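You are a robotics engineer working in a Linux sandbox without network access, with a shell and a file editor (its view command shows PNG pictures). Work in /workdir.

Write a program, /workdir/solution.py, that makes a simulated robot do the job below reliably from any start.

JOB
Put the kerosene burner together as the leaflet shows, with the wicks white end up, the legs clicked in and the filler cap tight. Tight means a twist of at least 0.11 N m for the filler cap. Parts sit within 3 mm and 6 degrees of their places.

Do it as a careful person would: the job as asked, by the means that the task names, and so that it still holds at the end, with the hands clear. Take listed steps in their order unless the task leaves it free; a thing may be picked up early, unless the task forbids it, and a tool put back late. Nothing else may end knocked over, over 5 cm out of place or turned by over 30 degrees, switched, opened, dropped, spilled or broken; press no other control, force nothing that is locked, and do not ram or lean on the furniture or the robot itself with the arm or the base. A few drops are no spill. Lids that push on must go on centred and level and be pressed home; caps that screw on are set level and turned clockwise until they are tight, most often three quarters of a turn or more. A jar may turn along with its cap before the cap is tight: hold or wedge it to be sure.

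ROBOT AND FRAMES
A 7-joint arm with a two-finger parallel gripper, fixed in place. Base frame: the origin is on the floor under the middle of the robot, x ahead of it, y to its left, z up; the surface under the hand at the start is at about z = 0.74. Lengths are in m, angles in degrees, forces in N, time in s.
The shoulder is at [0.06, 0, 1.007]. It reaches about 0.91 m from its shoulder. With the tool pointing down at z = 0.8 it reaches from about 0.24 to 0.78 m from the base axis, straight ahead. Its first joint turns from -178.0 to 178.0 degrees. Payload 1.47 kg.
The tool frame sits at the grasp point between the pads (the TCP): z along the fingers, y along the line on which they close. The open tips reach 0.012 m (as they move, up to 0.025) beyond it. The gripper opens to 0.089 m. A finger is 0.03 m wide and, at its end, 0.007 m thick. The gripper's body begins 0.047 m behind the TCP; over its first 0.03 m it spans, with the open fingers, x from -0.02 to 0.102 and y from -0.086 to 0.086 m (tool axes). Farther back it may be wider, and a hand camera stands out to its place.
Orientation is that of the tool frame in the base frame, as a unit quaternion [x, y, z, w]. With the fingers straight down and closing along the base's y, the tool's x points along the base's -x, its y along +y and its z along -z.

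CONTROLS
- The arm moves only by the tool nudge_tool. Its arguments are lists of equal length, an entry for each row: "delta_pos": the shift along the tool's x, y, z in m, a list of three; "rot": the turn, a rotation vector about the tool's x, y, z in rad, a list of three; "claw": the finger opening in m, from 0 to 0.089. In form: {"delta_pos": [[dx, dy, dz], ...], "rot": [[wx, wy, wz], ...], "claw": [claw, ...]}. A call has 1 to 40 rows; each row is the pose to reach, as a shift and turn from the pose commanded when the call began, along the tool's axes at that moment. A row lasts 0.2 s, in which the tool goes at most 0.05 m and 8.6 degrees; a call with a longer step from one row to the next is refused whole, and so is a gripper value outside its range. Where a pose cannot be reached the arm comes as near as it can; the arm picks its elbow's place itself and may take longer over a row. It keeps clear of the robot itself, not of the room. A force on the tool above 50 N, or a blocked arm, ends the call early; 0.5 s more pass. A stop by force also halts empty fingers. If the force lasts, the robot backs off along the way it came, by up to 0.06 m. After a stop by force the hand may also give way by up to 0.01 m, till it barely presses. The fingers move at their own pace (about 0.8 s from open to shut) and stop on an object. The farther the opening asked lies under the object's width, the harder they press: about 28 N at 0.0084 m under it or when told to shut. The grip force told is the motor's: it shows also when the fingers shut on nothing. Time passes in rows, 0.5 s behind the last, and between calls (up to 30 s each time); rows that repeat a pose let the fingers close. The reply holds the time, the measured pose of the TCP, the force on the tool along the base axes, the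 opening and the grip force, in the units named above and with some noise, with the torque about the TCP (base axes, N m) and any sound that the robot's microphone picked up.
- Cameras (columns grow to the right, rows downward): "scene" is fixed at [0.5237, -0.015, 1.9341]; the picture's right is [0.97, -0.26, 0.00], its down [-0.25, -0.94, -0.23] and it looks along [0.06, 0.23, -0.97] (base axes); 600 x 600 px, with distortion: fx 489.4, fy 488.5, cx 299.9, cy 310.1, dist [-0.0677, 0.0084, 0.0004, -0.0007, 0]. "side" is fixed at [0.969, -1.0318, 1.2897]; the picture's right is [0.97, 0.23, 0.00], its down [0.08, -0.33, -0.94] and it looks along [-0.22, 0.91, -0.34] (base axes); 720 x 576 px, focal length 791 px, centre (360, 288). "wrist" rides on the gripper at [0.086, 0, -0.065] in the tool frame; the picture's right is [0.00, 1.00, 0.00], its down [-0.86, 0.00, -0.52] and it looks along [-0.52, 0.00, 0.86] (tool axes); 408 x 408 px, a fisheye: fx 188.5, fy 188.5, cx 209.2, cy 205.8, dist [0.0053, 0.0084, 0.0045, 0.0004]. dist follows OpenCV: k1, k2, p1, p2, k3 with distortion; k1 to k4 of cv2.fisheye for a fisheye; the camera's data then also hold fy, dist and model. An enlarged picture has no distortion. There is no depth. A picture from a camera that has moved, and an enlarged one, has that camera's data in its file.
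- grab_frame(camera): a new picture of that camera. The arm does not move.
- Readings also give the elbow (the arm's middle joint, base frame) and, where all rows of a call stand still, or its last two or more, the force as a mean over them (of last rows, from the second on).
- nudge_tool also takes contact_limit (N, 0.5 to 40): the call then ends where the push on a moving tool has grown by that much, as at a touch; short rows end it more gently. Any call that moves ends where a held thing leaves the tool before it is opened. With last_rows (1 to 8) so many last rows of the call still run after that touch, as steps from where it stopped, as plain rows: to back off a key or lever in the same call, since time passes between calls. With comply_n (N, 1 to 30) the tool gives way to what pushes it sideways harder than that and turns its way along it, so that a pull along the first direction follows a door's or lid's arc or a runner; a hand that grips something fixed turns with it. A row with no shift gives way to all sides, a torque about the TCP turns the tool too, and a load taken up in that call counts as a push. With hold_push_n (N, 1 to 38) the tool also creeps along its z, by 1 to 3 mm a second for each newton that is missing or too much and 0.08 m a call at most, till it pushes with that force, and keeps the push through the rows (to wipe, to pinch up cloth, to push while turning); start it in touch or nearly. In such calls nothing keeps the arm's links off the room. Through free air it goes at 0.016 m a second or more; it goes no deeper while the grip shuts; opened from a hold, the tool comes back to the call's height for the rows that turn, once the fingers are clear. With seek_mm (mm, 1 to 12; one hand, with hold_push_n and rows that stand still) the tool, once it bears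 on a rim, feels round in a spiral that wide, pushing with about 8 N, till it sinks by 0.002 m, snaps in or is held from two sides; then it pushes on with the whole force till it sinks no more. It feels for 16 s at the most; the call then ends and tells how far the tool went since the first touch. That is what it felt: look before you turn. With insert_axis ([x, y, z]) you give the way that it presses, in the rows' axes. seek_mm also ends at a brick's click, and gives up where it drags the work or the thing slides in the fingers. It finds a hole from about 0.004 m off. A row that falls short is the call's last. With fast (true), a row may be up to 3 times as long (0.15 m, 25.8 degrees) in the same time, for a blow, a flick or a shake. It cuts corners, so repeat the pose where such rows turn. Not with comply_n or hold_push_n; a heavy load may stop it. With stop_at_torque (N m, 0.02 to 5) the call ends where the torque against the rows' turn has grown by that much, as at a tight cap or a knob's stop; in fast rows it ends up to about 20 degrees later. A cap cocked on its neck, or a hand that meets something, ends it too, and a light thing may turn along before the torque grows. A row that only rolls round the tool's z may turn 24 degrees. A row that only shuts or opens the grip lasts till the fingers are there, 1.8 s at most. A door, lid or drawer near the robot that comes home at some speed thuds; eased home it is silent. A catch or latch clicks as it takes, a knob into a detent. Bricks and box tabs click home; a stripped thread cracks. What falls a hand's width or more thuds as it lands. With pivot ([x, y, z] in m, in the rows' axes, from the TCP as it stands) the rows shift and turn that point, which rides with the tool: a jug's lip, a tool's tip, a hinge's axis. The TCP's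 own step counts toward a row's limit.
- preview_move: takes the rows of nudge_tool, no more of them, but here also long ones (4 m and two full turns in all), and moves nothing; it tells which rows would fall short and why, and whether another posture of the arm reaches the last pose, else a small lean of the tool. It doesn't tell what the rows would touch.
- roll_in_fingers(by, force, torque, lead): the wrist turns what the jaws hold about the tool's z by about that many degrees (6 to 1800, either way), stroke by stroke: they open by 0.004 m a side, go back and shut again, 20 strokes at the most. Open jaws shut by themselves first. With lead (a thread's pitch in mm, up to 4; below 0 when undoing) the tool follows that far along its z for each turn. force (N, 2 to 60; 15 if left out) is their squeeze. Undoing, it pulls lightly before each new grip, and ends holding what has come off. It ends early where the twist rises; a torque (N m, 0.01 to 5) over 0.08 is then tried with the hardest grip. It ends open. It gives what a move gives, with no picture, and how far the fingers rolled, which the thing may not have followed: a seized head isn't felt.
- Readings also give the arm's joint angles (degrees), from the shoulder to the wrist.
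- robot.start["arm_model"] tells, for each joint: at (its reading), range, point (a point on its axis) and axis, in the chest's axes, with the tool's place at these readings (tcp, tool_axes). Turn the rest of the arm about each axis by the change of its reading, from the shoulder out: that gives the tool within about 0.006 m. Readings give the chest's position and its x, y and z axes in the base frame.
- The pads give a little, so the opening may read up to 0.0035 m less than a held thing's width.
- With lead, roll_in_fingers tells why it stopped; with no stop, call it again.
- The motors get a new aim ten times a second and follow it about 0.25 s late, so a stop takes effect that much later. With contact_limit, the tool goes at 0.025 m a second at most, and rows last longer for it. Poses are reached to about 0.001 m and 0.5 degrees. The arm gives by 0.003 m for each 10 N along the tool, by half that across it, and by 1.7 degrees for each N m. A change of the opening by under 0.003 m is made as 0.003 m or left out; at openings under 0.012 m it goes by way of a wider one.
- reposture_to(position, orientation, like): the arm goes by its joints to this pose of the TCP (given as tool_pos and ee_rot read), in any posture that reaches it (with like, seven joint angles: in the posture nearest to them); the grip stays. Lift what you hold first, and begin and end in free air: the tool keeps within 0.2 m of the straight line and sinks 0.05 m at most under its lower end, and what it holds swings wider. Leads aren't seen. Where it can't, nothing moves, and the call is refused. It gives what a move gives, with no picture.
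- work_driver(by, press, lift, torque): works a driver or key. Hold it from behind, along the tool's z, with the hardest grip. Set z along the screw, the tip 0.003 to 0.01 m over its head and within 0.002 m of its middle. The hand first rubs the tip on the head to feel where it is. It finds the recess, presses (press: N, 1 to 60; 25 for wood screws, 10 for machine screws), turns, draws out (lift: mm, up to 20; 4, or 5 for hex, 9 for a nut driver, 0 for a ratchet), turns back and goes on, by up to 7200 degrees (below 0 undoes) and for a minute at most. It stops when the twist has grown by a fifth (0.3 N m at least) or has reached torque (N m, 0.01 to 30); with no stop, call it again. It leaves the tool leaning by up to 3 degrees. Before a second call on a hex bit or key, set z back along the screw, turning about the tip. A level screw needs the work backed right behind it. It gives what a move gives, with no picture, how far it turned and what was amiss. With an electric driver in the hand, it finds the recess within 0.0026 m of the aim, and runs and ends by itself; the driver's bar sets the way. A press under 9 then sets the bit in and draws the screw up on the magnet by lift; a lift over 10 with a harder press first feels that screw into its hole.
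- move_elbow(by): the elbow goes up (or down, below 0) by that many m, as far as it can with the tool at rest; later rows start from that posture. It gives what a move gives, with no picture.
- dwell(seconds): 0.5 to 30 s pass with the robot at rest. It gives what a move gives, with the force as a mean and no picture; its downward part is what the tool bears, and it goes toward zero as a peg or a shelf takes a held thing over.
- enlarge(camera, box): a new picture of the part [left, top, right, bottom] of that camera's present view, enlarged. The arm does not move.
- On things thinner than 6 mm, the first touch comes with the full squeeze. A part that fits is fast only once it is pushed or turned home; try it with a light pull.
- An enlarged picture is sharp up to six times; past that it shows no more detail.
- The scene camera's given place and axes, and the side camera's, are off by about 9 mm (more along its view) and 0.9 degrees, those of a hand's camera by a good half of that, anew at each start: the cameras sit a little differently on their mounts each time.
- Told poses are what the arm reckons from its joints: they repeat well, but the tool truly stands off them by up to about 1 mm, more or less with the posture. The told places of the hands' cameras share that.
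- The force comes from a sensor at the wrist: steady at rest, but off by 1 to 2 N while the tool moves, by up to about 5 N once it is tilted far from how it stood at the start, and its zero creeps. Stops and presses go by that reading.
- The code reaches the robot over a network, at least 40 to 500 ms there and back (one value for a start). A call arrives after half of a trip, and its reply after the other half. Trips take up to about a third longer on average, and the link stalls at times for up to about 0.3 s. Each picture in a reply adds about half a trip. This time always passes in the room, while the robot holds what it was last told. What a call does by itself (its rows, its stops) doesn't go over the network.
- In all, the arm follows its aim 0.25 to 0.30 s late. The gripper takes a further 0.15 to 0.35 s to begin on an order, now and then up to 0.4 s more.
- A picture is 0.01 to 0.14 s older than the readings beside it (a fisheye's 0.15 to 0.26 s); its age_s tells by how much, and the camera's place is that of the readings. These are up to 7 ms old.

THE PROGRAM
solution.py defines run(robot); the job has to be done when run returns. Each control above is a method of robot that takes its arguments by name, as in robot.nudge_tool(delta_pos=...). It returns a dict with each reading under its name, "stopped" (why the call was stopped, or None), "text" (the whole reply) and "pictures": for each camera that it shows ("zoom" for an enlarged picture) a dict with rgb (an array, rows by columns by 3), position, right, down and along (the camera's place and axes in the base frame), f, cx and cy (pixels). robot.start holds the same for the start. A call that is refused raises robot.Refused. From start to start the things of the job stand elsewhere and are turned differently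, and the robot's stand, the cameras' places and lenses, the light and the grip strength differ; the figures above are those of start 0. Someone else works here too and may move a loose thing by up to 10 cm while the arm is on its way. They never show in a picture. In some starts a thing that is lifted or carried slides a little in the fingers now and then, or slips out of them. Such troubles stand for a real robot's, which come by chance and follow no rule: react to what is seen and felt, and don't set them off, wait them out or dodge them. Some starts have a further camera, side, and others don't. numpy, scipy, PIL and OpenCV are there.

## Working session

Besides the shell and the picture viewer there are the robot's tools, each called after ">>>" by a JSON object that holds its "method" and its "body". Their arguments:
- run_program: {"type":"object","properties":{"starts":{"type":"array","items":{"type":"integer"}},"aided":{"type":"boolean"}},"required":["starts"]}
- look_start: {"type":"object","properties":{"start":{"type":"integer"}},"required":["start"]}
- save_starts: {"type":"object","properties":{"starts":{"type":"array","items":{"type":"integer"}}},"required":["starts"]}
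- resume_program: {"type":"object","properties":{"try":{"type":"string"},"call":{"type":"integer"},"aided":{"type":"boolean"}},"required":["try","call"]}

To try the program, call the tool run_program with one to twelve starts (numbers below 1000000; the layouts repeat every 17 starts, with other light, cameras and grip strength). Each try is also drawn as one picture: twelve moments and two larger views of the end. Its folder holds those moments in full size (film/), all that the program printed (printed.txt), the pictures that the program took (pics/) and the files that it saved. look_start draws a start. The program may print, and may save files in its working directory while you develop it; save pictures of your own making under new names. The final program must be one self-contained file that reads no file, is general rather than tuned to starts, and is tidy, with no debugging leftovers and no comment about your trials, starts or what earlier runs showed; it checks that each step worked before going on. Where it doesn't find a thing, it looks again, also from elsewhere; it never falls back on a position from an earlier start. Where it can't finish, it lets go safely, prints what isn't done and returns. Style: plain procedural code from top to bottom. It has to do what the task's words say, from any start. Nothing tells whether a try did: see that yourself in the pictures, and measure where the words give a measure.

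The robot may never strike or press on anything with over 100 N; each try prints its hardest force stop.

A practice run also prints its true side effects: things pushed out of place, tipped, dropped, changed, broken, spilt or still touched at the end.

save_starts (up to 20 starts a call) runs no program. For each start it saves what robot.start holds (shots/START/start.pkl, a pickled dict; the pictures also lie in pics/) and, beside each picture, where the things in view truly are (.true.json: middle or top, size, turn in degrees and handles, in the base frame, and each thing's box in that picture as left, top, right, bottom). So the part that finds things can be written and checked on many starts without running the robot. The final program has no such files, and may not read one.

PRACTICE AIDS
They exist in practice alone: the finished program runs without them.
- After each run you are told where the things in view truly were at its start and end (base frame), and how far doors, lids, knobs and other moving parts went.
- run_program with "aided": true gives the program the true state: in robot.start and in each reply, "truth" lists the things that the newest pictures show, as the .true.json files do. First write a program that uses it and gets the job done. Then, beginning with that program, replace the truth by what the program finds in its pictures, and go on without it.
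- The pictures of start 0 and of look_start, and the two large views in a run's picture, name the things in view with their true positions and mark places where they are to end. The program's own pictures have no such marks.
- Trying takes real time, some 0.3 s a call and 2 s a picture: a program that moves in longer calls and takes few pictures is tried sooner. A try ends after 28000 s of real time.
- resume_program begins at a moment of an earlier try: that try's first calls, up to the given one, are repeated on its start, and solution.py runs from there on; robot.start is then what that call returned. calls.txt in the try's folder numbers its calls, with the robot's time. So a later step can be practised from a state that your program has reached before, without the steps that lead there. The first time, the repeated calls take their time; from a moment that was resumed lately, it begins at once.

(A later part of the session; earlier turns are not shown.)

```bash
cd /workdir && cat src/d_motion.py src/e_plan.py
```

```text
# ---------------------------------------------------------------- the arm and the room

OPEN = 0.089
LEAST_SPARE = 0.008


def hand_axes(heading, lean=0.0):
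    """Fingers down and the camera's side towards heading; lean lifts that side."""
    return turn(heading * UP) @ np.diag([1.0, -1.0, -1.0]) @ turn((0, lean, 0))


def heading_of(tool):
    return np.arctan2(tool[0, 1], -tool[1, 1])


def swivel(tool):
    """The hand's heading against the arm's; the last joint takes it up."""
    return wrap(heading_of(tool) - bearing(tool[:3, 3]))


def wrist_of(tool):
    """The middle of the wrist joint in the tool frame, and the way from there to the shoulder."""
    way = tool[:3, :3].T @ (SHOULDER - tool[:3, 3]) + 0.2468 * UP
    offset = 0.076 * np.array([way[0], way[1], 0]) / np.hypot(way[0], way[1])
    return offset - 0.2468 * UP, way - offset


def spare(tool):
    """How much farther the arm could stretch."""
    return 0.649 - np.linalg.norm(wrist_of(tool)[1])


@lru_cache
def hand_points(opening):
    """Points all over the hand and its camera, in the tool frame."""
    points = []
    for low, high in [*hand_boxes(opening), np.array([(0.025, -0.02, -0.12), (0.104, 0.02, -0.05)])]:
        counts = (high - low) / (0.006 if high[2] > -0.03 else 0.011)
        grid = np.stack(np.meshgrid(*map(np.linspace, low, high, counts.astype(int) + 2)), axis=-1).reshape(-1, 3)
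        points.append(grid[((grid == low) | (grid == high)).any(axis=1)])
    return np.concatenate(points)


def body_points(tool, opening):
    """The hand and the wrist as balls: their middles and radii."""
    wrist, way = wrist_of(tool)
    side = np.cross(UP, wrist) / 0.076 * 0.04
    balls = np.array([-0.18 * UP, -0.24 * UP, wrist + side, wrist - side])
    hand = hand_points(round(opening, 3))
    return carry_points(tool, np.concatenate([hand, balls])), np.repeat([0, 0.05], [len(hand), len(balls)])


def fitted_things():
    return [('tank', S.tank)] + [(kind, S.tank @ seat) for kind, seat in S.fitted]


def things_but(part=None):
    return fitted_things() + [(thing.kind, thing.frame) for thing in S.loose if thing is not part]


def pillars(things):
    """Things as upright tubes (x, y, inner radius, outer radius, top), with the holders of wicks and legs."""
    rows = []
    for kind, frame in things:
        for x, y, inner, outer, low, high in SHAPES[kind].drums:
            ends = carry_points(frame, np.linspace((x, y, low), (x, y, high), 1 if tilt_of(frame) < 0.1 else 6)[::-1])
            if tilt_of(frame) < 0.1:
                rows.append((*ends[0, :2], inner, outer, frame[2, 3] + high))
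            else:
                rows += [(*end[:2], 0, outer, end[2] + outer * np.sin(tilt_of(frame))) for end in ends]
    holes = S.emptied + [frame for kind, frame in things if in_holder(kind, frame)]
    return np.array(rows + [(*frame[:2, 3], 0, 0.03, S.table + HOLDER_TOP) for frame in holes])


def in_holder(kind, frame):
    return SHAPES[kind].foot > 0 and tilt_of(frame) < 0.3 and frame[2, 3] < S.table + HOLDER_TOP


def gaps(points, radii, tubes):
    """The least distance between the balls and each of the tubes."""
    low = points[:, 2] - radii < tubes[:, 4].max() + 0.03
    if not low.any():
        return np.full(len(tubes), 0.03)
    points, radii = points[low, None], radii[low, None]
    out = np.hypot(points[..., 0] - tubes[:, 0], points[..., 1] - tubes[:, 1])
    aside = np.maximum(out - tubes[:, 3], np.where(tubes[:, 2] > 0, tubes[:, 2] - out, -1))
    above = points[..., 2] - tubes[:, 4]
    gap = np.hypot(np.maximum(aside, 0), np.maximum(above, 0)) + np.minimum(np.maximum(aside, above), 0)
    return (gap - radii).min(axis=0)


def board_gap(points, radii=0.0):
    x, y, z = carry_points(inverse(S.board), points).T
    face = (z * BOARD_BACK - y * BOARD_TOP) / np.hypot(BOARD_BACK, BOARD_TOP)
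    return (np.max([abs(x) - BOARD_HALF, face, z - BOARD_TOP], axis=0) - radii).min()


def load_points(tool, load):
    """The hand's points and those of the load (kind, pose in the tool frame), if there is one."""
    points = carry_points(tool, hand_points(0.03))
    return points if load is None else np.concatenate([points, hull_points(load[0], tool @ load[1])])


def overhead(tool, load=None):
    """The same pose at the height at which hand and load pass over everything on the table."""
    tallest = max(S.table + 0.12, pillars(things_but())[:, 4].max())
    return raised(tool, tallest + (0.028 if load else 0.02) - load_points(tool, load)[:, 2].min())


def drawn_in(tool, load=None):
    """The pose drawn towards the shoulder till it is within reach and clear of the leaflet."""
    tool = tool.copy()
    while spare(tool) < LEAST_SPARE - 0.001 or board_gap(load_points(tool, load)) < 0.02:
        if np.linalg.norm(tool[:2, 3] - SHOULDER[:2]) < 0.3:
            break
        tool[:2, 3] -= polar(0.004, bearing(tool[:3, 3]))
    return tool


# ---------------------------------------------------------------- moving

def note(reply):
    S.reply = reply
    if 'heard' in reply['text']: say('HEARD', [row for row in reply['text'].split('\n') if row.startswith('heard')])  #DBG
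    S.at = pose(reply['tool_pos'], Rotation.from_quat(reply['ee_rot']).as_matrix())


def between(start, goal, share):
    change = turn_vector(start[:3, :3].T @ goal[:3, :3])
    return pose(start[:3, 3] + share * (goal[:3, 3] - start[:3, 3]), start[:3, :3] @ turn(share * change))


def line(start, goal, step=0.045, swing=8 * DEG):
    """Even rows from one pose to another."""
    change = inverse(start) @ goal
    count = int(max(np.linalg.norm(change[:3, 3]) / step, np.linalg.norm(turn_vector(change[:3, :3])) / swing)) + 1
    return [between(start, goal, (k + 1) / count) for k in range(count)]


def eased(count):
    return (1 - np.cos(np.linspace(0, np.pi, count + 1)[1:])) / 2


def glide(start, goal):
    """Rows from one pose to another that start and end gently."""
    return [between(start, goal, share) for share in eased(len(line(start, goal, 0.022, 5 * DEG)) + 1)]


def follow(path, claw=None, **options):
    """Takes the tool through the poses, one a row; tells whether it was stopped on the way."""
    S.claw = S.claw if claw is None else claw
    path = [row for start, goal in zip([S.aim] + path, path) for row in line(start, goal)]
    for first in range(0, len(path), 40):
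        part = path[first:first + 40]
        rows = [inverse(S.aim) @ goal for goal in part]
        note(S.robot.nudge_tool(delta_pos=[row[:3, 3].tolist() for row in rows],
                                rot=[turn_vector(row[:3, :3]).tolist() for row in rows],
                                claw=[float(S.claw)] * len(rows), **options))
        if S.reply['stopped']:
            way = [between(start, goal, share) for start, goal in zip([S.aim] + part, part)
                   for share in np.linspace(0, 1, 20)]
            S.aim = min(way, key=lambda point: np.linalg.norm((point - S.at)[:3] * (0.05, 0.05, 0.05, 1)))
            if np.linalg.norm(S.aim[:3, 3] - S.at[:3, 3]) > 0.004:
                S.aim = S.at.copy()
            if 'asked' not in S.reply['stopped']: say('STOPPED', S.reply['stopped'][:170])  #DBG
        else:
            S.aim = part[-1]
        if S.load and (S.reply['finger_gap'] < 0.4 * S.way.hold.width or 'left the tool' in str(S.reply['stopped'])):
            kind, S.load = S.load[0], None
            raise Mishap(f'the {NAMES[kind]} slipped out of the fingers')
        if S.reply['stopped']:
            return True
    return False


def go(path, claw=None):
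    """Follows a path through free air and comes to rest at its end."""
    if follow(path + path[-1:], claw) or np.linalg.norm((S.at - S.aim)[:3, 3]) > 0.008:
        raise Mishap('the arm did not get where it was sent')


def move(goal, claw=None):
    go(glide(S.aim, goal), claw)


def feel(goal, limit, step=0.004):
    """A slow straight move that ends at a touch; tells whether there was one."""
    return follow(line(S.aim, goal, step, 2 * DEG) + [goal], contact_limit=limit)


def set_fingers(opening):
    follow([S.aim] * 2, opening)


def travel(goal, claw=None):
    """Up, round the shoulder over everything on the table, and down to the goal."""
    start, end = (max(tool, overhead(tool, S.load), key=lambda frame: frame[2, 3]) for tool in (S.aim, goal))
    if start is not S.aim and S.aim[2, 3] < start[2, 3] - 0.002:
        move(drawn_in(start, S.load) if spare(start) < LEAST_SPARE - 0.001 else start)
    first, last = (np.array([np.linalg.norm(tool[:2, 3] - SHOULDER[:2]), bearing(tool[:3, 3]), tool[2, 3],
                             swivel(tool), *turn_vector(hand_axes(heading_of(tool)).T @ tool[:3, :3])])
                   for tool in (S.aim, end))
    change = last - first
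    count = max(np.linalg.norm(change[:3] * (1, max(first[0], last[0]), 1)) / 0.025,
                np.hypot(change[1] + change[3], np.linalg.norm(change[4:])) / (5 * DEG))
    path = []
    for share in eased(int(count) + 2):
        radius, angle, height, spin, *tilt = first + share * change
        place = SHOULDER[:2] + polar(radius, angle)
        path.append(drawn_in(pose((*place, height), hand_axes(angle + spin) @ turn(tilt)), S.load))
    go(path + glide(path[-1], goal), claw)


def jump(goal):
    """Goes by the joints to a pose in free air, elbow up; this also sets the commanded pose anew."""
    like = np.degrees([bearing(goal[:3, 3]), 0, 0, 80 * DEG, 0, 80 * DEG, -swivel(goal)])
    joints = S.reply['joint angles']
    if abs(joints[2]) < 30:
        like[1::2] = joints[1::2]
    try:
        note(S.robot.reposture_to(position=goal[:3, 3].tolist(), like=like.tolist(),
                                  orientation=Rotation.from_matrix(goal[:3, :3]).as_quat().tolist()))
    except S.robot.Refused as refusal:  #DBG
        say('refused', refusal)  #DBG
        return False  #DBG
    except S.robot.Refused:
        return False
    S.aim = S.at.copy() if S.reply['stopped'] else goal
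    return not S.reply['stopped']


def look(points):
    """An enlarged view from the hand camera that takes in the points."""
    lens = S.robot.start['pictures']['wrist']
    local = carry_points(inverse(S.at @ S.camera @ S.mount), points)
    flat = np.clip(local[:, :2] / np.maximum(local[:, 2:], 0.02), -1.3, 1.3)
    half = max(np.ptp(flat, axis=0).max() / 2, 0.19)
    corners = (flat.max(axis=0) + flat.min(axis=0)) / 2 + half * np.array([(-1, -1), (1, -1), (1, 1), (-1, 1)])
    slope = np.linalg.norm(corners, axis=1, keepdims=True) + 1e-9
    u, v = ((lens['cx'], lens['cy']) + lens['f'] * corners * np.arctan(slope) / slope).T
    box = np.clip([u[0] + u[3], v[0] + v[1], u[1] + u[2], v[2] + v[3]], 0, 2 * len(lens['rgb'])) / 2
    reply = S.robot.enlarge(camera='wrist', box=[int(edge) for edge in box])
    keep_shot(reply)  #DBG
    return view_of(reply['pictures']['zoom'], S.at, S.reply['finger_gap'])


# ---------------------------------------------------------------- choosing a grip
# width: what the fingers read on the part; depth: how far below its top the finger tips go;
# wide, release: how much wider they open to take it and to let it go; wall: radius at which a wall is pinched;
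# entry, seat: the height of its foot over the tank's as it meets its place, and when it is home

def handling(width, depth, wide, release, entry, seat, wall=0.0):
    return Bag(width=width, depth=depth, wide=wide, release=release, entry=entry, seat=seat, wall=wall)


HANDLING = {
    'cap': handling(0.0304, 0.011, 0.016, 0.009, 0.078, 0.0715),
    'wick': handling(0.012, 0.021, 0.014, 0.008, 0.090, 0.066),
    'inner': handling(0.048, 0.025, 0.018, 0.010, 0.097, 0.090),
    'outer': handling(0.0052, 0.022, 0.017, 0.008, 0.090, 0.084, wall=0.0447),
    'spreader': handling(0.014, 0.011, 0.018, 0.010, 0.160, 0.154),
    'jacket': handling(0.0044, 0.0125, 0.018, 0.009, 0.084, 0.078, wall=0.0575),
    'leg': handling(0.0148, 0.040, 0.016, 0.011, 0.075, 0.062),
    'ring': handling(0.006, 0.018, 0.016, 0.011, 0.197, 0.1853),
}
SPINS = np.arange(0, 360, 7.5) * DEG
LEANS = np.arange(0, 56, 5) * DEG


def hold_at(cost, point, heading, lean, width, shift=0.0):
    """A hold whose finger tips' edge runs through a point of the part, shift behind the middle of that edge."""
    axes = hand_axes(heading, lean)
    return Bag(cost=cost, width=width, tool=pose(point + axes @ (shift, 0, -tip_depth(width)), axes))


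def fin_holds(cost, lean, radius):
    grip = HANDLING['ring']
    point = np.array([*polar(radius, FINS[0]), SHAPES['ring'].height - grip.depth + 0.0155 * np.sin(lean)])
    return [hold_at(cost + extra, point, FINS[0] + side, lean, grip.width) for side, extra in ((np.pi, 0), (0, 0.5))]


@lru_cache
def sliding_holds():
    """Holds that will do to slide the ring: by a fin's outer end, or across the plate between two fins."""
    fins, found = pillars([('ring', pose())])[1:], []
    for lean in LEANS:
        cost = lean / (10 * DEG)
        found += fin_holds(cost, lean, 0.09)
        for angle in FINS[0] + np.arange(20, 101, 10) * DEG:
            for side in (90 * DEG, -90 * DEG):
                point = np.array([*polar(0.0924, angle), 0.002 + 0.0155 * np.sin(lean)])
                hold = hold_at(cost + 1, point, angle + side, lean, 0.039)
                points = carry_points(hold.tool, hand_points(0.039 + HANDLING['ring'].wide))
                if gaps(points, np.zeros(len(points)), fins).min() > 0.004:
                    found.append(hold)
    return sorted(found, key=lambda hold: hold.cost)


@lru_cache
def holds(kind):
    """The ways to hold a part, with the tool's pose in the part's frame, cheapest first."""
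    grip, found = HANDLING[kind], []
    height = SHAPES[kind].height - grip.depth
    for lean in LEANS:
        cost, shift = lean / (10 * DEG), grip.depth * np.sin(lean) / 2
        if kind == 'ring':
            found += fin_holds(cost, lean, 0.058)
        elif grip.wall:
            corner = 0.0155 * np.sin(lean) * (kind == 'jacket')
            found += [hold_at(cost + 400 * corner, np.array([0, side, height + corner]), 0, lean, grip.width)
                      for side in (grip.wall, -grip.wall)]
        else:
            shift = min(0.013, lean * 0.03) if kind in ('cap', 'spreader') else shift
            found.append(hold_at(cost, height * UP, 0, lean, grip.width, shift))
    return sorted(found, key=lambda hold: hold.cost)


def spun(kind, frame):
    """The poses that are the same as this one to a part."""
    return [frame @ upright(0, 0, 0, spin) for spin in (np.radians([0, 120, 240]) if kind == 'ring' else SPINS)]


def reach_cost(tools):
    """How awkward the poses are for the arm."""
    slack, twist = min(map(spare, tools)), max(abs(swivel(tool)) for tool in tools)
    if slack < LEAST_SPARE or twist > 160 * DEG:
        return np.inf
    return (twist / (120 * DEG)) ** 2 + max(0, 0.025 - slack) / 0.012


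def crowding_cost(tool, opening, tubes):
    """How near the hand comes to other things; over 30 where it would touch one."""
    points, radii = body_points(tool, opening)
    if (points[:, 2] - radii).min() < S.table + 0.001:
        return np.inf
    gap = np.append(gaps(points, radii, tubes), board_gap(points, radii) - 0.015)
    return (np.maximum(0, 1 - gap / 0.012) ** 2).sum() * 4 + 30 * (gap.min() < 0)


def best_spin(kind, frame, hold, opening, things, lift, bound=np.inf):
    """The cheapest (cost, pose of the part) for the hand to be at a part with this hold, and to lift it."""
    options = [(reach_cost([part @ hold, raised(part @ hold, lift)]), part) for part in spun(kind, frame)]
    tubes, best = pillars(things), (np.inf, None)
    for cost, part in sorted(options, key=lambda pair: pair[0]):
        if cost >= min(bound, best[0]):
            break
        eye = Bag(frame=raised(part @ hold, 0.03) @ S.camera, tool=None)
        cost += crowding_cost(part @ hold, opening, tubes)
        cost += 2 * hidden(carry_points(part, circle(SHAPES[kind].radius, 6, z=0.02)), eye, things).mean()
        if cost < best[0]:
            best = cost, part
    return best


def plan_seat(kind, seat, hold, width, bound=np.inf):
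    """The cheapest (cost, seat turned about its axis) for a part that is held in this way."""
    tool = S.tank @ seat @ hold
    lift = overhead(tool, (kind, inverse(hold)))[2, 3] - tool[2, 3]
    cost, end = best_spin(kind, S.tank @ seat, hold, width + HANDLING[kind].release, things_but(), lift, bound)
    return cost, seat if end is None else inverse(S.tank) @ end


def plan(part, seat):
    """The cheapest way to take a part and to set it on its seat, or None."""
    best, least, kind = None, 30, part.kind
    for hold in holds(kind):
        if hold.cost >= least:
            break
        taking, start = best_spin(kind, part.frame, hold.tool, hold.width + HANDLING[kind].wide,
                                  things_but(part), 0.05, least - hold.cost)
        if hold.cost + taking < least:
            putting, end = plan_seat(kind, seat, hold.tool, hold.width, least - hold.cost - taking)
            if hold.cost + taking + putting < least:
                best, least = Bag(hold=hold, start=start, seat=end), hold.cost + taking + putting
    return best


def plan_slide(ring):
    """A way to slide the ring a little over the table so that a fin comes nearer and faces the arm, or None."""
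    def remoteness(frame):
        inwards = bearing(frame[:3, 3]) + np.pi
        askew = min(abs(wrap(yaw_of(frame) + fin - inwards)) for fin in FINS)
        return np.linalg.norm(frame[:2, 3] - SHOULDER[:2]) + 0.1 * askew ** 2

    def rim_gap(frame):
        points = carry_points(frame, circle(SHAPES['ring'].radius, 48, z=0.006))
        return min(gaps(points, np.zeros(len(points)), tubes).min(), board_gap(points))

    tubes, inwards = pillars(things_but(ring)), bearing(ring.frame[:3, 3]) + np.pi
    goals = [pose((*polar(far, inwards + side * DEG), 0)) @ ring.frame @ upright(0, 0, 0, spin * DEG)
             for far in (0.045, 0.03, 0.015, 0) for side in (0, -30, 30) for spin in range(-60, 61, 10)]
    room = min(0.008, rim_gap(ring.frame) - 0.001)
    goals = [goal for goal in goals if remoteness(goal) < remoteness(ring.frame) - 0.02 and rim_gap(goal) > room]
    grips = [(hold, start) for hold in sliding_holds() for start in spun('ring', ring.frame)
             if reach_cost([start @ hold.tool, raised(start @ hold.tool, 0.035)]) < 3]
    for goal in sorted(goals, key=remoteness):
        for hold, start in grips:
            end, opening = goal @ inverse(ring.frame) @ start, hold.width + HANDLING['ring'].wide
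            tools = [between(start, end, share) @ hold.tool for share in (0, 0.5, 1)]
            if (reach_cost(tools + [raised(tools[2], 0.035)]) < 3
                    and max(crowding_cost(tool, opening, tubes) for tool in tools) < 10):
                return Bag(hold=hold, start=start, end=end)
    return None


def seats():
    """The parts and their poses on the tank, in the leaflet's order."""
    sockets = sorted(SOCKETS, key=lambda xy: -np.linalg.norm(carry_points(S.tank, (*xy, 0)) - SHOULDER))
    places = ([('cap', NECK)] + [('wick', hole) for hole in HOLES]
              + [(kind, (0, 0)) for kind in ('inner', 'outer', 'spreader', 'jacket')]
              + [('leg', socket) for socket in sockets] + [('ring', (0, 0))])
    return [(kind, upright(*place, HANDLING[kind].seat)) for kind, place in places]
```

```bash
cd /workdir && cat src/f_find.py src/z_debug.py; sed -n 75,102p src/c_vision.py
```

```text
# ---------------------------------------------------------------- finding things

SURE = 0.48  # the share of a thing's edges that must agree with a picture


def table_middle():
    camera = S.robot.start['pictures']['scene']
    return camera['position'] + camera['along'] * (TABLE_HEIGHT - camera['position'][2]) / camera['along'][2]


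def park(side):
    """Takes the arm out of the scene camera's view, to the easier (0) or the other (1) side of the table."""
    if S.tank is not None:
        move(drawn_in(max(S.aim, overhead(S.aim), key=lambda tool: tool[2, 3])))
    middle = bearing(table_middle())
    angles = sorted([middle + 80 * DEG, middle - 80 * DEG], key=abs)
    for angle in angles[side:] + angles[:side] + [middle]:
        if jump(pose((*(SHOULDER[:2] + polar(0.32, angle)), TABLE_HEIGHT + 0.36), hand_axes(angle))):
            return


def missing():
    """How many parts of each kind are not on the burner yet."""
    return {kind: count - [other for other, _ in S.fitted].count(kind) for kind, count in COUNTS.items()}


def on_burner(part):
    return part.frame[2, 3] > S.table + 0.04 and apart(part.frame, S.tank) < 0.12


def survey(side=0):
    """Takes the rough places of the tank, the leaflet and the loose parts from the scene camera."""
    park(side)
    size = len(S.robot.start['pictures']['scene']['rgb'])
    tile = size // 2 + 10
    tiles = [S.robot.enlarge(camera='scene', box=[x, y, x + tile, y + tile])['pictures']['zoom']
             for x in (0, size - tile) for y in (0, size - tile)]
    view = view_of(stitch(tiles))
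    keep_scene(view)  #DBG
    yaws = yaw_of(S.tank) + np.arange(-45, 46, 3) * DEG if S.fitted else None
    tank, board, things = read_overview(view, table_middle(), missing(), yaws)
    if tank is None:
        raise Mishap('the kerosene tank is not in sight')
    if not S.fitted or apart(S.scene_error @ tank, S.tank) > 0.015:
        S.tank = S.scene_error @ tank
    S.board = S.scene_error @ board
    S.loose = list(filter(on_burner, S.loose)) + [Bag(kind=kind, frame=S.scene_error @ frame) for kind, frame in things]
    say('survey', [(t.kind, t.frame[:2, 3].round(3).tolist()) for t in S.loose], 'tank', S.tank[:2, 3].round(3))  #DBG


def around(middle, radius, height=0.0):
    return np.concatenate([circle(radius, 12, *middle[:2], S.table + z) for z in (0, height)])


def fit_from_afar(view, tank):
    """Fits the tank in a view whose camera may sit nearer or farther than it is told."""
    sight_line = view.frame[:3, 3] - carry_points(tank, 0.075 * UP)
    shifts = lattice(*[np.arange(-14, 14.1, 1.4) / 1000] * 2, np.arange(-16, 17, 4) / 1000, 0, 0, 0)
    shifts[:, :3] = shifts[:, :3] * (1, 1, 0) + shifts[:, 2:3] * sight_line / np.linalg.norm(sight_line)
    spins = lattice(*[(-0.001, 0, 0.001)] * 3, 0, 0, np.arange(-10, 10.1, 1) * DEG)
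    fits = [locate(view, 'tank', start, spins, freedom=(0.01, 0.01, 0.01, 0.02, 0.02, 0.2), doubt=0)
            for start in search(view, 'tank', tank, shifts, (), pose(tank[:3, 3]), 0.0)]
    return max(fits, key=lambda pair: pair[1], default=(tank, 0.0))


def learn_camera():
    """Looks at the tank from several sides to find both it and the hand camera exactly."""
    rough, first, views, tanks = S.tank, None, [], []
    stances = [(0, 0, 0.21), (-40, 0, 0.15), (-150, -20, 0.19), (-90, 0, 0.16), (0, 30, 0.2), (60, -25, 0.19),
               (110, 0, 0.16)]
    for spin, lean, height in stances * 2:
        axes = hand_axes(bearing(S.tank[:3, 3]) + spin * DEG, lean * DEG)
        goal = drawn_in(pose((*(S.tank[:2, 3] - 0.02 * axes[:2, 0]), S.table + height), axes))
        if first is None:
            jump(goal)
        travel(goal, OPEN)
        for radius in (0.125, 0.22) if views else (0.2,):
            view = look(around(S.tank[:3, 3], radius, 0.06))
            S.hand_tint = table_tint(view)[:2] if S.hand_tint is None else S.hand_tint
            yaws = yaw_of(S.tank) + np.arange(-9, 10, 3) * DEG * (1 if radius < 0.21 else 4)
            frame = scan(view, SHAPES['tank'], S.tank[:3, 3], radius - 0.08, yaws=yaws)[0][1]
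            frame, support = fit_from_afar(view, frame)
            record('cal', view, [('tank', frame)], support)  #DBG
            if support > SURE:
                break
        else:
            continue
        first = frame if first is None else first
        if views and apart(frame, S.tank) > 0.03:
            views, tanks = [], []
        views.append(view)
        tanks.append(frame)
        S.tank = upright(*frame[:2, 3], S.table, yaw_of(frame))
        if len(views) == len(stances):
            break
    if len(views) < 4:
        raise Mishap('the hand camera does not show the kerosene tank')
    mount, tank, supports = calibrate(views, tanks)
    say('mount', (mount[:3, 3] * 1e3).round(1), tank[:3, 3].round(4), np.round(supports, 2))  #DBG
    if np.median(supports) < 0.6:
        raise Mishap('the views of the kerosene tank do not agree')
    S.mount, S.tank, S.table = mount, tank, tank[2, 3]
    error = (tank if apart(tank, first) < 0.02 else first)[:2, 3] - rough[:2, 3]
    S.scene_error = pose((*error, 0)) @ S.scene_error
    for frame in [S.board] + [thing.frame for thing in S.loose]:
        frame[:3, 3] += (*error, S.table - rough[2, 3])


def floor_of(kind, frame):
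    """The height under which a part is hidden in its holder."""
    return S.table + HOLDER_TOP - 0.001 if in_holder(kind, frame) else 0.0


def open_ground(view):
    """The pixels that show neither the fingers, nor the tank, nor the leaflet."""
    free = 1 - silhouette(view, hull_points('tank', S.tank))
    for low, high in hand_boxes(view.opening)[:-1]:
        corners = np.stack(np.meshgrid(*zip(low, high)), axis=-1).reshape(-1, 3)
        free &= 1 - silhouette(view, carry_points(view.tool, corners))
    return free


def find_standing(view, kind, middle, span, count):
    """Up to count poses at which a hand camera's view shows a part of this kind standing on the table."""
    others = [(other, frame) for other, frame in things_but() if other != kind or frame[2, 3] > S.table + 0.03]
    found = []
    for score, frame in scan(view, SHAPES[kind], middle, span, count + 2, open_ground(view)):
        if score > 0.35 * SHAPES[kind].enough and apart(frame, S.tank) > 0.11 + SHAPES[kind].radius:
            found.append(locate(view, kind, frame, NEARBY, others, floor=floor_of(kind, frame), doubt=0))
    say('  find', kind, [round(float(support), 2) for _, support in found], quiet=True)  #DBG
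    frames = []
    for frame, support in sorted(found, key=lambda pair: -pair[1]):
        if support > SURE and all(apart(frame, other) > 0.025 for other in frames):
            frames.append(upright(*frame[:2, 3], S.table + SHAPES[kind].foot, yaw_of(frame)))
    return frames[:count]


def look_around(part):
    """Renews the places of the loose parts near this one; gives those of its own kind that were seen."""
    middle = part.frame[:3, 3]
    view = look(around(middle, 0.11 + SHAPES[part.kind].radius / 2, SHAPES[part.kind].height))
    seen = []
    for kind, count in missing().items():
        old = [thing for thing in S.loose if thing.kind == kind]
        if any(apart(thing.frame, part.frame) < 0.22 for thing in old):
            centre = middle if kind == part.kind else np.mean([thing.frame[:3, 3] for thing in old], axis=0)
            new = [Bag(kind=kind, frame=frame) for frame in find_standing(view, kind, centre, 0.15, count)]
            kept = [thing for thing in old if all(apart(thing.frame, other.frame) > 0.02 for other in new)]
            S.loose = [thing for thing in S.loose if thing.kind != kind] + (new + kept)[:count]
            seen += new
    record('wide ' + part.kind, view, [(thing.kind, thing.frame) for thing in seen])  #DBG
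    return [thing for thing in seen if thing.kind == part.kind]


def look_closely(part):
    """Measures a loose part from just above; tells whether it is still there."""
    view = look(hull_points(part.kind, part.frame))
    frame, support = locate(view, part.kind, part.frame, NEARBY, things_but(part), basis=pose(part.frame[:3, 3]),
                            floor=floor_of(part.kind, part.frame))
    record('near ' + part.kind, view, [(part.kind, frame)], support, (frame - part.frame)[:3, 3] * 1e3)  #DBG
    if support > SURE:
        part.frame = slid(part.frame, frame)
    return support > (0.62 if SHAPES[part.kind].foot else SURE)


def find_tank(view, others=()):
    """Renews the tank's place from a view; tells whether the view shows it."""
    others = [*things_but()[1:], *others]
    changes = lattice(*[np.arange(-9, 9.1, 1) / 1000] * 2, 0, 0, 0, np.arange(-6, 6.1, 1.5) * DEG)
    frame, support = fit(view, 'tank', S.tank, others, (0.002, 0.002, 0.0003, 0.001, 0.001, 0.02))
    if support < 0.7:
        frame, support = locate(view, 'tank', frame, changes, others)
    if support < SURE:
        yaws = yaw_of(S.tank) + np.arange(-45, 46, 3) * DEG
        rough = scan(view, SHAPES['tank'], S.tank[:3, 3], 0.12, yaws=yaws)[0][1]
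        frame, support = locate(view, 'tank', rough, changes, others)
    S.note = f'tank {support:.2f} {((frame - S.tank)[:2, 3] * 1e3).round(1)} {wrap(yaw_of(frame) - yaw_of(S.tank)) / DEG:.1f}'  #DBG
    if support > SURE:
        S.tank = upright(*frame[:2, 3], S.table, yaw_of(frame))
    return support > SURE


def measure_load(view):
    """Renews how a wide part sits in the fingers, in which it may have slid or sagged."""
    kind = S.load[0]
    frame = S.at @ S.way.grip
    basis = upright(*carry_points(S.at, (tip_depth(view.opening) - 0.008) * UP), heading_of(S.at))
    changes = lattice(0, 0, np.arange(-HANDLING[kind].depth, 0.001, 0.0007), np.arange(-3, 3.1, 1) * DEG,
                      np.arange(-8, 8.1, 1) * DEG * (2 if kind == 'ring' else 1), 0)
    freedom = (0.0007, 0.0005, 0.002, 0.01, 0.01, 0.02 if kind == 'ring' else 1e-4)
    best, support = locate(view, kind, frame, changes, things_but(), freedom, basis, doubt=0.1)
    change = inverse(basis) @ best @ inverse(frame) @ basis  #DBG
    S.note += f' load {support:.2f} {(change[:3, 3] * 1e3).round(1)} {(turn_vector(change[:3, :3]) / DEG).round(1)}'  #DBG
    if support > 0.4:
        S.load = kind, inverse(S.at) @ best


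def find_on_seat(kind, seat):
    """The pose of a part that was let go on its seat, or None if it is not seen there."""
    grip, frame = HANDLING[kind], S.tank @ seat
    view = look(hull_points(kind, frame))
    nearby = np.arange(-6, 6.1, 1) / 1000
    changes = lattice(nearby, nearby, np.arange(0, grip.entry - seat[2, 3] + 0.002, 0.002), 0, 0, 0)
    found, support = locate(view, kind, frame, changes, things_but(), (0.002, 0.002, 0.002, 0.03, 0.03, 0.01),
                            floor=S.table + grip.entry if SHAPES[kind].foot else 0.0, doubt=0.15)
    record('seat ' + kind, view, [(kind, found)], support, (found - frame)[:3, 3] * 1e3, tilt_of(found) / DEG)  #DBG
    return found if support > 0.4 else None


LOG, LINES = [], []
np.set_printoptions(precision=3, suppress=True, linewidth=200)


def say(*words, quiet=False):
    text = ' '.join(f'{w:.2f}' if isinstance(w, float) else str(w.round(1)) if isinstance(w, np.ndarray) and abs(w).max() > 1.5 else str(w) for w in words)
    LINES.append(f"[{S.reply.get('time_s', 0):.0f}] {text}" if hasattr(S, 'reply') else text)


def keep_shot(reply):
    S.shot = reply


def keep_scene(view):
    LOG.append(dict(tag='scene', view=dict(vars(view), tones=None, maps={}, image=cv2.imencode('.png', view.image.round().clip(0, 255).astype(np.uint8))[1]),
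                    error=S.scene_error, table=S.table, fitted=list(S.fitted), tank=S.tank, time=S.reply['time_s']))
    say(f'#{len(LOG) - 1}', 'scene')


def keep_truth():
    view = look(around(S.at[:3, 3], 0.3))
    record('mishap', view, [])


def record(tag, view, items, *words):
    pic = dict(S.shot['pictures']['zoom'])
    pic['rgb'] = cv2.imencode('.png', pic['rgb'])[1]
    LOG.append(dict(tag=tag, pic=pic, tool=view.tool, gap=view.opening, items=items, mount=S.mount, table=S.table, tint=S.hand_tint,
                    tank=S.tank, board=S.board, fitted=list(S.fitted), loose=[(t.kind, t.frame) for t in S.loose], load=S.load,
                    truth=S.shot.get('truth'), taken=getattr(S, 'taken', None), aim=S.aim, q=S.reply['joint angles'], time=S.reply['time_s']))
    say(f'#{len(LOG) - 1}', tag, *words)


def finish_log():
    pickle.dump(LOG, open('log.pkl', 'wb'))
    open('log.txt', 'w').write('\n'.join(LINES) + '\n')
    print('fitted', len(S.fitted), 'time', S.reply['time_s'])
    grid, half = model.grid, int(span / model.grid)
    pad = int(max(np.hypot(p[:, 0], p[:, 1]).max() for _, p, _ in model.marks) / grid) + 2
    side, corner = 2 * half + 1, np.array(middle[:2]) - (half + pad) * grid
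    lens = np.array([[view.f, 0, view.centre[0]], [0, view.f, view.centre[1]], [0, 0, 1]]) @ view.frame[:3, :3].T
    layers = {}
    for name, points, _ in model.marks:
        image = cv2.GaussianBlur(feature(view, name, scale), (0, 0), max(0.3, 400 * grid * scale))
        if free is not None:
            image = image * free
        for z in set(points[:, 2]):
            origin = np.array([*corner, S.table + model.foot + z]) - view.frame[:3, 3]
            plane = lens @ np.column_stack([(grid, 0, 0), (0, grid, 0), origin])
            layers[name, z] = cv2.warpPerspective(image, plane, (side + 2 * pad,) * 2,
                                                  flags=cv2.INTER_LINEAR | cv2.WARP_INVERSE_MAP)
    best, best_yaw = np.full((side, side), -9, np.float32), np.zeros((side, side), np.float32)
    for yaw in model.yaws if yaws is None else yaws:
        score = np.zeros((side, side), np.float32)
        for name, points, weight in model.marks:
            cells = np.rint(points @ turn(yaw * UP)[:2].T / grid).astype(int) + pad
            score += np.float32(weight / len(points)) * sum(
                layers[name, z][j:j + side, i:i + side] for (i, j), z in zip(cells, points[:, 2]))
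        best_yaw[score > best] = yaw
        best = np.maximum(best, score)
    best[np.hypot(*np.mgrid[-half:half + 1, -half:half + 1]) > half] = -9
    found = []
    for _ in range(count):
        j, i = np.unravel_index(best.argmax(), best.shape)
        x, y = corner + (np.array([i, j]) + pad) * grid
```

```bash
cd /workdir && cat src/g_steps.py
```

```text
# ---------------------------------------------------------------- taking

def hover(tool, kind, frame):
    """The pose with the finger tips a little above a part."""
    lowest = carry_points(tool, hand_points(0.03))[:, 2].min()
    return raised(tool, hull_points(kind, frame)[:, 2].max() + 0.012 - lowest)


def grasp(part, way):
    """Looks closely at a loose part and grips it; tells whether it is in the fingers."""
    kind, hold = part.kind, way.hold
    spin, wide = inverse(part.frame) @ way.start, hold.width + HANDLING[kind].wide
    travel(hover(way.start @ hold.tool, kind, part.frame), min(OPEN, wide + 0.012))
    if not look_closely(part):
        return False
    way.start = part.frame @ spin
    tool = way.start @ hold.tool
    move(hover(tool, kind, part.frame), wide)
    if not feel(tool, 4) or S.at[2, 3] < tool[2, 3] + 0.003:
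        way.grip = inverse(S.at) @ way.start
        way.grip[1, 3] = inverse(hold.tool)[1, 3]
        set_fingers(0)
        say('gripped', kind, str(S.reply['finger_gap']), S.reply['finger_force'], f'lean {np.arccos(-hold.tool[2, 2]) / DEG:.0f}')  #DBG
        if holding(hold.width):
            S.way, S.load = way, (kind, way.grip)
            S.taken = S.load  #DBG
            S.loose = [thing for thing in S.loose if thing is not part]
            return True
        set_fingers(wide)
    say('MISSED', kind, (S.at[2, 3] - tool[2, 3]) * 1e3)  #DBG
    move(hover(tool, kind, part.frame))
    return False


def holding(width):
    return abs(S.reply['finger_gap'] - width) < max(0.0025, 0.15 * width)


def let_go():
    """Opens the fingers a little and draws them up off the part."""
    kind, frame = S.load[0], S.at @ S.load[1]
    S.load = None
    set_fingers(S.way.hold.width + HANDLING[kind].release)
    follow(line(S.aim, raised(S.aim, 0.02), 0.006))
    move(hover(S.aim, kind, frame))


def slide_ring(ring):
    """Brings a ring that lies too far out for a sound grip nearer; tells whether it did."""
    way = plan_slide(ring)
    if way is None or not grasp(ring, way):
        return False
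    start = raised(S.aim, 0.001)
    end = raised(way.end @ way.hold.tool, 0.001)
    follow([between(start, end, share) for share in eased(25)] + [raised(end, -0.001)], contact_limit=10)
    S.loose.append(Bag(kind='ring', frame=slid(way.start, S.at @ way.grip)))
    say('slid ring', (S.loose[-1].frame - way.start)[:2, 3] * 1e3, S.reply['stopped'])  #DBG
    let_go()
    return True


def inspect(part, seat):
    """Looks at the place of a loose part from above; gives the part of its kind that is nearest to it, or None."""
    way = plan(part, seat)
    tool = way.start @ way.hold.tool if way else pose(part.frame[:3, 3], hand_axes(bearing(part.frame[:3, 3])))
    above = drawn_in(overhead(tool))
    travel(above, OPEN)
    jump(above)
    return min(look_around(part), key=lambda thing: apart(thing.frame, part.frame), default=None)


def take(kind, seat):
    """Finds a part of this kind and lifts it."""
    place, slides = SHOULDER, 0
    for _ in range(8):
        guess = min((thing for thing in S.loose if thing.kind == kind), default=None,
                    key=lambda thing: (not on_burner(thing), np.linalg.norm(thing.frame[:2, 3] - place[:2])))
        if guess is None:
            break
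        part = guess if on_burner(guess) else inspect(guess, seat)
        if part is None:
            S.loose = [thing for thing in S.loose if thing is not guess]
            continue
        place, way = part.frame[:3, 3], plan(part, seat)
        if apart(part.frame, guess.frame) > 0.03:
            say('moved', kind, apart(part.frame, guess.frame))  #DBG
            continue
        if kind == 'ring' and slides < 2 and (way is None or way.hold.cost > 2.6) and slide_ring(part):
            slides += 1
        elif way is None:
            raise Mishap(f'there is no way to grip the {NAMES[kind]}')
        elif grasp(part, way):
            if in_holder(kind, way.start):
                S.emptied.append(way.start)
            follow(line(S.aim, raised(S.aim, 0.02), 0.005) + glide(raised(S.aim, 0.02), raised(S.aim, 0.05)))
            return
    raise Mishap(f'the {NAMES[kind]} was not found and taken')


def put_back():
    """Sets the load down where it was taken from."""
    tool = S.way.start @ S.way.hold.tool
    travel(raised(tool, 0.05))
    feel(raised(tool, -0.004), 4)
    let_go()


# ---------------------------------------------------------------- setting on

def tool_for(height):
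    """The tool pose that holds the load upright over its seat, with its foot at this height over the tank's."""
    seat = S.way.seat
    return raised(S.tank @ seat, height - seat[2, 3]) @ inverse(S.load[1])


def sight(wide):
    """Measures the tank and the load in one view; tells whether the tank is where it was."""
    kind, before = S.load[0], S.tank
    load = S.at @ S.load[1]
    whole = around(S.tank[:3, 3], 0.115, 0.06)
    middle = np.concatenate([around(S.tank[:3, 3], 0.065, 0.09)[12:],
                             around((S.tank @ S.way.seat)[:3, 3], 0.025, HANDLING[kind].entry)[12:]])
    for points in (whole if wide else middle, around(S.tank[:3, 3], 0.23)):
        view = look(np.concatenate([hull_points(kind, load), points]))
        if find_tank(view, [(kind, load)]):
            break
        record('LOST ' + kind, view, [(kind, load), ('tank', S.tank)], S.note)  #DBG
    else:
        raise Mishap('the kerosene tank is not where it was')
    if SHAPES[kind].radius > 0.02:
        measure_load(view)
    record(('high ' if wide else 'low ') + kind, view, [(kind, S.at @ S.load[1]), ('tank', S.tank)], S.note)  #DBG
    return apart(S.tank, before) < 0.01


def bring_over():
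    """Carries the load high over its seat, following the tank if that has been moved."""
    kind, hold = S.load[0], S.way.hold
    for _ in range(4):
        travel(drawn_in(overhead(tool_for(HANDLING[kind].entry), S.load), S.load))
        if sight(True):
            return
        cost, S.way.seat = plan_seat(kind, S.way.seat, hold.tool, hold.width)
        say('tank moved', cost)  #DBG
        if cost > 30:
            break
    raise Mishap(f'the {NAMES[kind]} cannot be brought over its place')


def snapped():
    """Pushes the leg that stands in its socket home; tells whether it was heard to click."""
    for limit in (18, 21):
        feel(raised(S.aim, -0.022), limit, 0.002)
        say('push', limit, f'short {((S.at @ S.load[1])[2, 3] - S.table - HANDLING["leg"].seat) * 1e3:.1f}', S.reply['wrist_force'])  #DBG
        if any(row.startswith('heard') and 'snap' in row for row in S.reply['text'].splitlines()):
            return True
    return False


def insert():
    """Lowers the load on to its seat, trying round about if it lands on a rim."""
    kind = S.load[0]
    grip = HANDLING[kind]
    unseen_slide = min(grip.depth, 0.03) if SHAPES[kind].radius < 0.02 else 0.0
    clear = grip.entry + max(0.012, unseen_slide)
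    bring_over()
    for attempt in range(7):
        move(tool_for(clear))
        if not sight(False):
            bring_over()
            continue
        offset = pose((*polar(0.002 * (attempt > 1), attempt * 72 * DEG), 0))
        move(offset @ tool_for(clear))
        touched = feel(offset @ tool_for(grip.seat - 0.010), 5, 0.0025)
        short = (S.at @ S.load[1])[2, 3] - S.table - grip.seat
        say('insert', kind, touched, f'short {short * 1e3:.1f}', S.reply['wrist_force'], str(S.reply['finger_gap']))  #DBG
        if touched and (snapped() if kind == 'leg' else short < (grip.entry - grip.seat) / 2):
            return
    move(tool_for(clear))
    raise Mishap(f'the {NAMES[kind]} does not go on to its place')


def misplaced(kind, seat):
    """Looks at a part that was let go on its seat; gives its pose if it sits beside it, and else None."""
    set_fingers(min(OPEN, S.claw + 0.03))
    frames = []
    for spin in (0, 50 * DEG, -100 * DEG):
        if spin:
            axes = hand_axes(bearing(S.at[:3, 3]) + np.clip(swivel(S.aim) + spin, -150 * DEG, 150 * DEG))
            above = hover(pose((S.tank @ seat)[:3, 3], axes), kind, raised(S.tank @ seat, 0.02))
            travel(drawn_in(max(above, overhead(above), key=lambda tool: tool[2, 3])), OPEN)
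            find_tank(look(around(S.tank[:3, 3], 0.15, 0.06)), [(kind, S.tank @ seat)])
        frame = find_on_seat(kind, seat)
        if frame is not None:
            if np.linalg.norm((frame - S.tank @ seat)[:3, 3]) < 0.003 and tilt_of(frame) < 3 * DEG:
                return None
            frames.append(frame)
    if not frames:
        raise Mishap(f'the {NAMES[kind]} is not seen on its place')
    return frames[0]


# ---------------------------------------------------------------- the filler cap

def twist():
    return float(S.reply['torque'][2])


def tighten_cap(seat):
    """Turns the cap clockwise, a quarter turn at a time, until it resists; tells whether it is tight."""
    grip, stroke, lead, thread = HANDLING['cap'], 90 * DEG, 0.003, 0.0056
    opening = grip.width + grip.release
    tubes = pillars(things_but())
    options = []
    for hold in holds('cap')[:8]:
        for part in spun('cap', S.tank @ seat):
            tools = [part @ upright(0, 0, -0.005, -share * stroke) @ hold.tool for share in (0, 0.5, 1)]
            cost = hold.cost + reach_cost(tools + [raised(tool, 0.035) for tool in tools])
            if cost < min([option[0] for option in options], default=30):
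                options.append((cost + max(crowding_cost(tool, opening, tubes) for tool in tools), part, hold))
    if not options:
        raise Mishap('the filler cap is out of reach')
    _, start, hold = min(options, key=lambda option: option[0])

    def at(angle, sunk):
        return start @ upright(0, 0, -min(sunk, thread), -angle) @ hold.tool

    travel(raised(at(0, 0), 0.025), opening)
    feel(at(0, 0), 4)
    sunk, tight = 0.0, False
    for count in range(14):
        rest = twist()
        set_fingers(0)
        if not holding(grip.width):
            break
        stopped = follow([at(share * stroke, sunk + share * lead / 4) for share in np.linspace(0, 1, 24)[1:]],
                         stop_at_torque=0.16)
        say('stroke', count, stopped, f'{wrap(heading_of(at(0, 0)) - heading_of(S.at)) / DEG:.0f}', round(twist() - rest, 2), S.reply['wrist_force'], S.reply['torque'])  #DBG
        done = wrap(heading_of(at(0, 0)) - heading_of(S.aim))
        sunk += lead * done / (2 * np.pi)
        if stopped:
            twists = []
            while len(twists) < 10 and max(twists, default=0) < 0.22:
                done += 2.5 * DEG
                follow([at(done, sunk)] * 3)
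                twists.append(twist() - rest)
            say('twists', np.round(twists, 2))  #DBG
            tight = max(twists) > 0.14
            if tight:
                break
        set_fingers(opening)
        follow([at(angle, sunk) for angle in np.linspace(done, 0, 13)[1:]] + [at(0, sunk)])
    set_fingers(opening)
    move(raised(S.aim, 0.03))
    return tight


def screw_down(seat):
    """Tightens the cap that is set on the neck and looks whether it has gone down the thread."""
    home = upright(*NECK, 0.066)
    if not tighten_cap(seat) or misplaced('cap', home) is not None:
        raise Mishap('the filler cap is not tight')
    S.fitted[-1], S.tight = ('cap', home), True


# ---------------------------------------------------------------- the job

def put_on(kind, seat):
    """Takes a part and sets it on its seat, again if it comes to sit beside it."""
    for _ in range(3):
        take(kind, seat)
        insert()
        let_go()
        frame = None if kind == 'leg' else misplaced(kind, S.way.seat)
        if frame is None:
            S.fitted.append((kind, S.way.seat))
            return
        S.loose.append(Bag(kind=kind, frame=frame))
    raise Mishap(f'the {NAMES[kind]} does not stay on its place')


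def persist(step, *arguments):
    """Does a step; after a mishap it frees the hand, surveys the table anew and tries again."""
    for attempt in range(5):
        try:
            if S.load:
                put_back()
            if attempt or S.tank is None:
                survey(attempt // 2 % 2)
            return step(*arguments)
        except Mishap as mishap:
            print(f'Mishap: {mishap}.')
            say('MISHAP', mishap)  #DBG
            keep_truth()  #DBG
    raise Mishap('it does not get any further')


def run(robot):
    vars(S).update(robot=robot, mount=np.eye(4), scene_error=np.eye(4), table=TABLE_HEIGHT, hand_tint=None,
                   tank=None, board=None, loose=[], fitted=[], emptied=[], load=None, claw=OPEN, tight=False)
    note(robot.start)
    S.aim = S.at.copy()
    S.camera = inverse(S.at) @ view_of(robot.start['pictures']['wrist']).told
    try:
        persist(learn_camera)
        for kind, seat in seats():
            persist(put_on, kind, seat)
            if kind == 'cap':
                persist(screw_down, seat)
        print('The burner is put together.')
    except Mishap:
        left = [f'{count} x {NAMES[kind]}' for kind, count in missing().items() if count]
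        print('Not done:', ', '.join(left + ['tightening the filler cap'] * (not S.tight)))
    except Exception:  #DBG
        import traceback  #DBG
        print(traceback.format_exc()[-1200:])  #DBG
    try:
        if S.load:
            put_back()
        park(0)
    except Mishap as mishap:
        print(f'The hand is not clear: {mishap}.')
    finish_log()  #DBG
```

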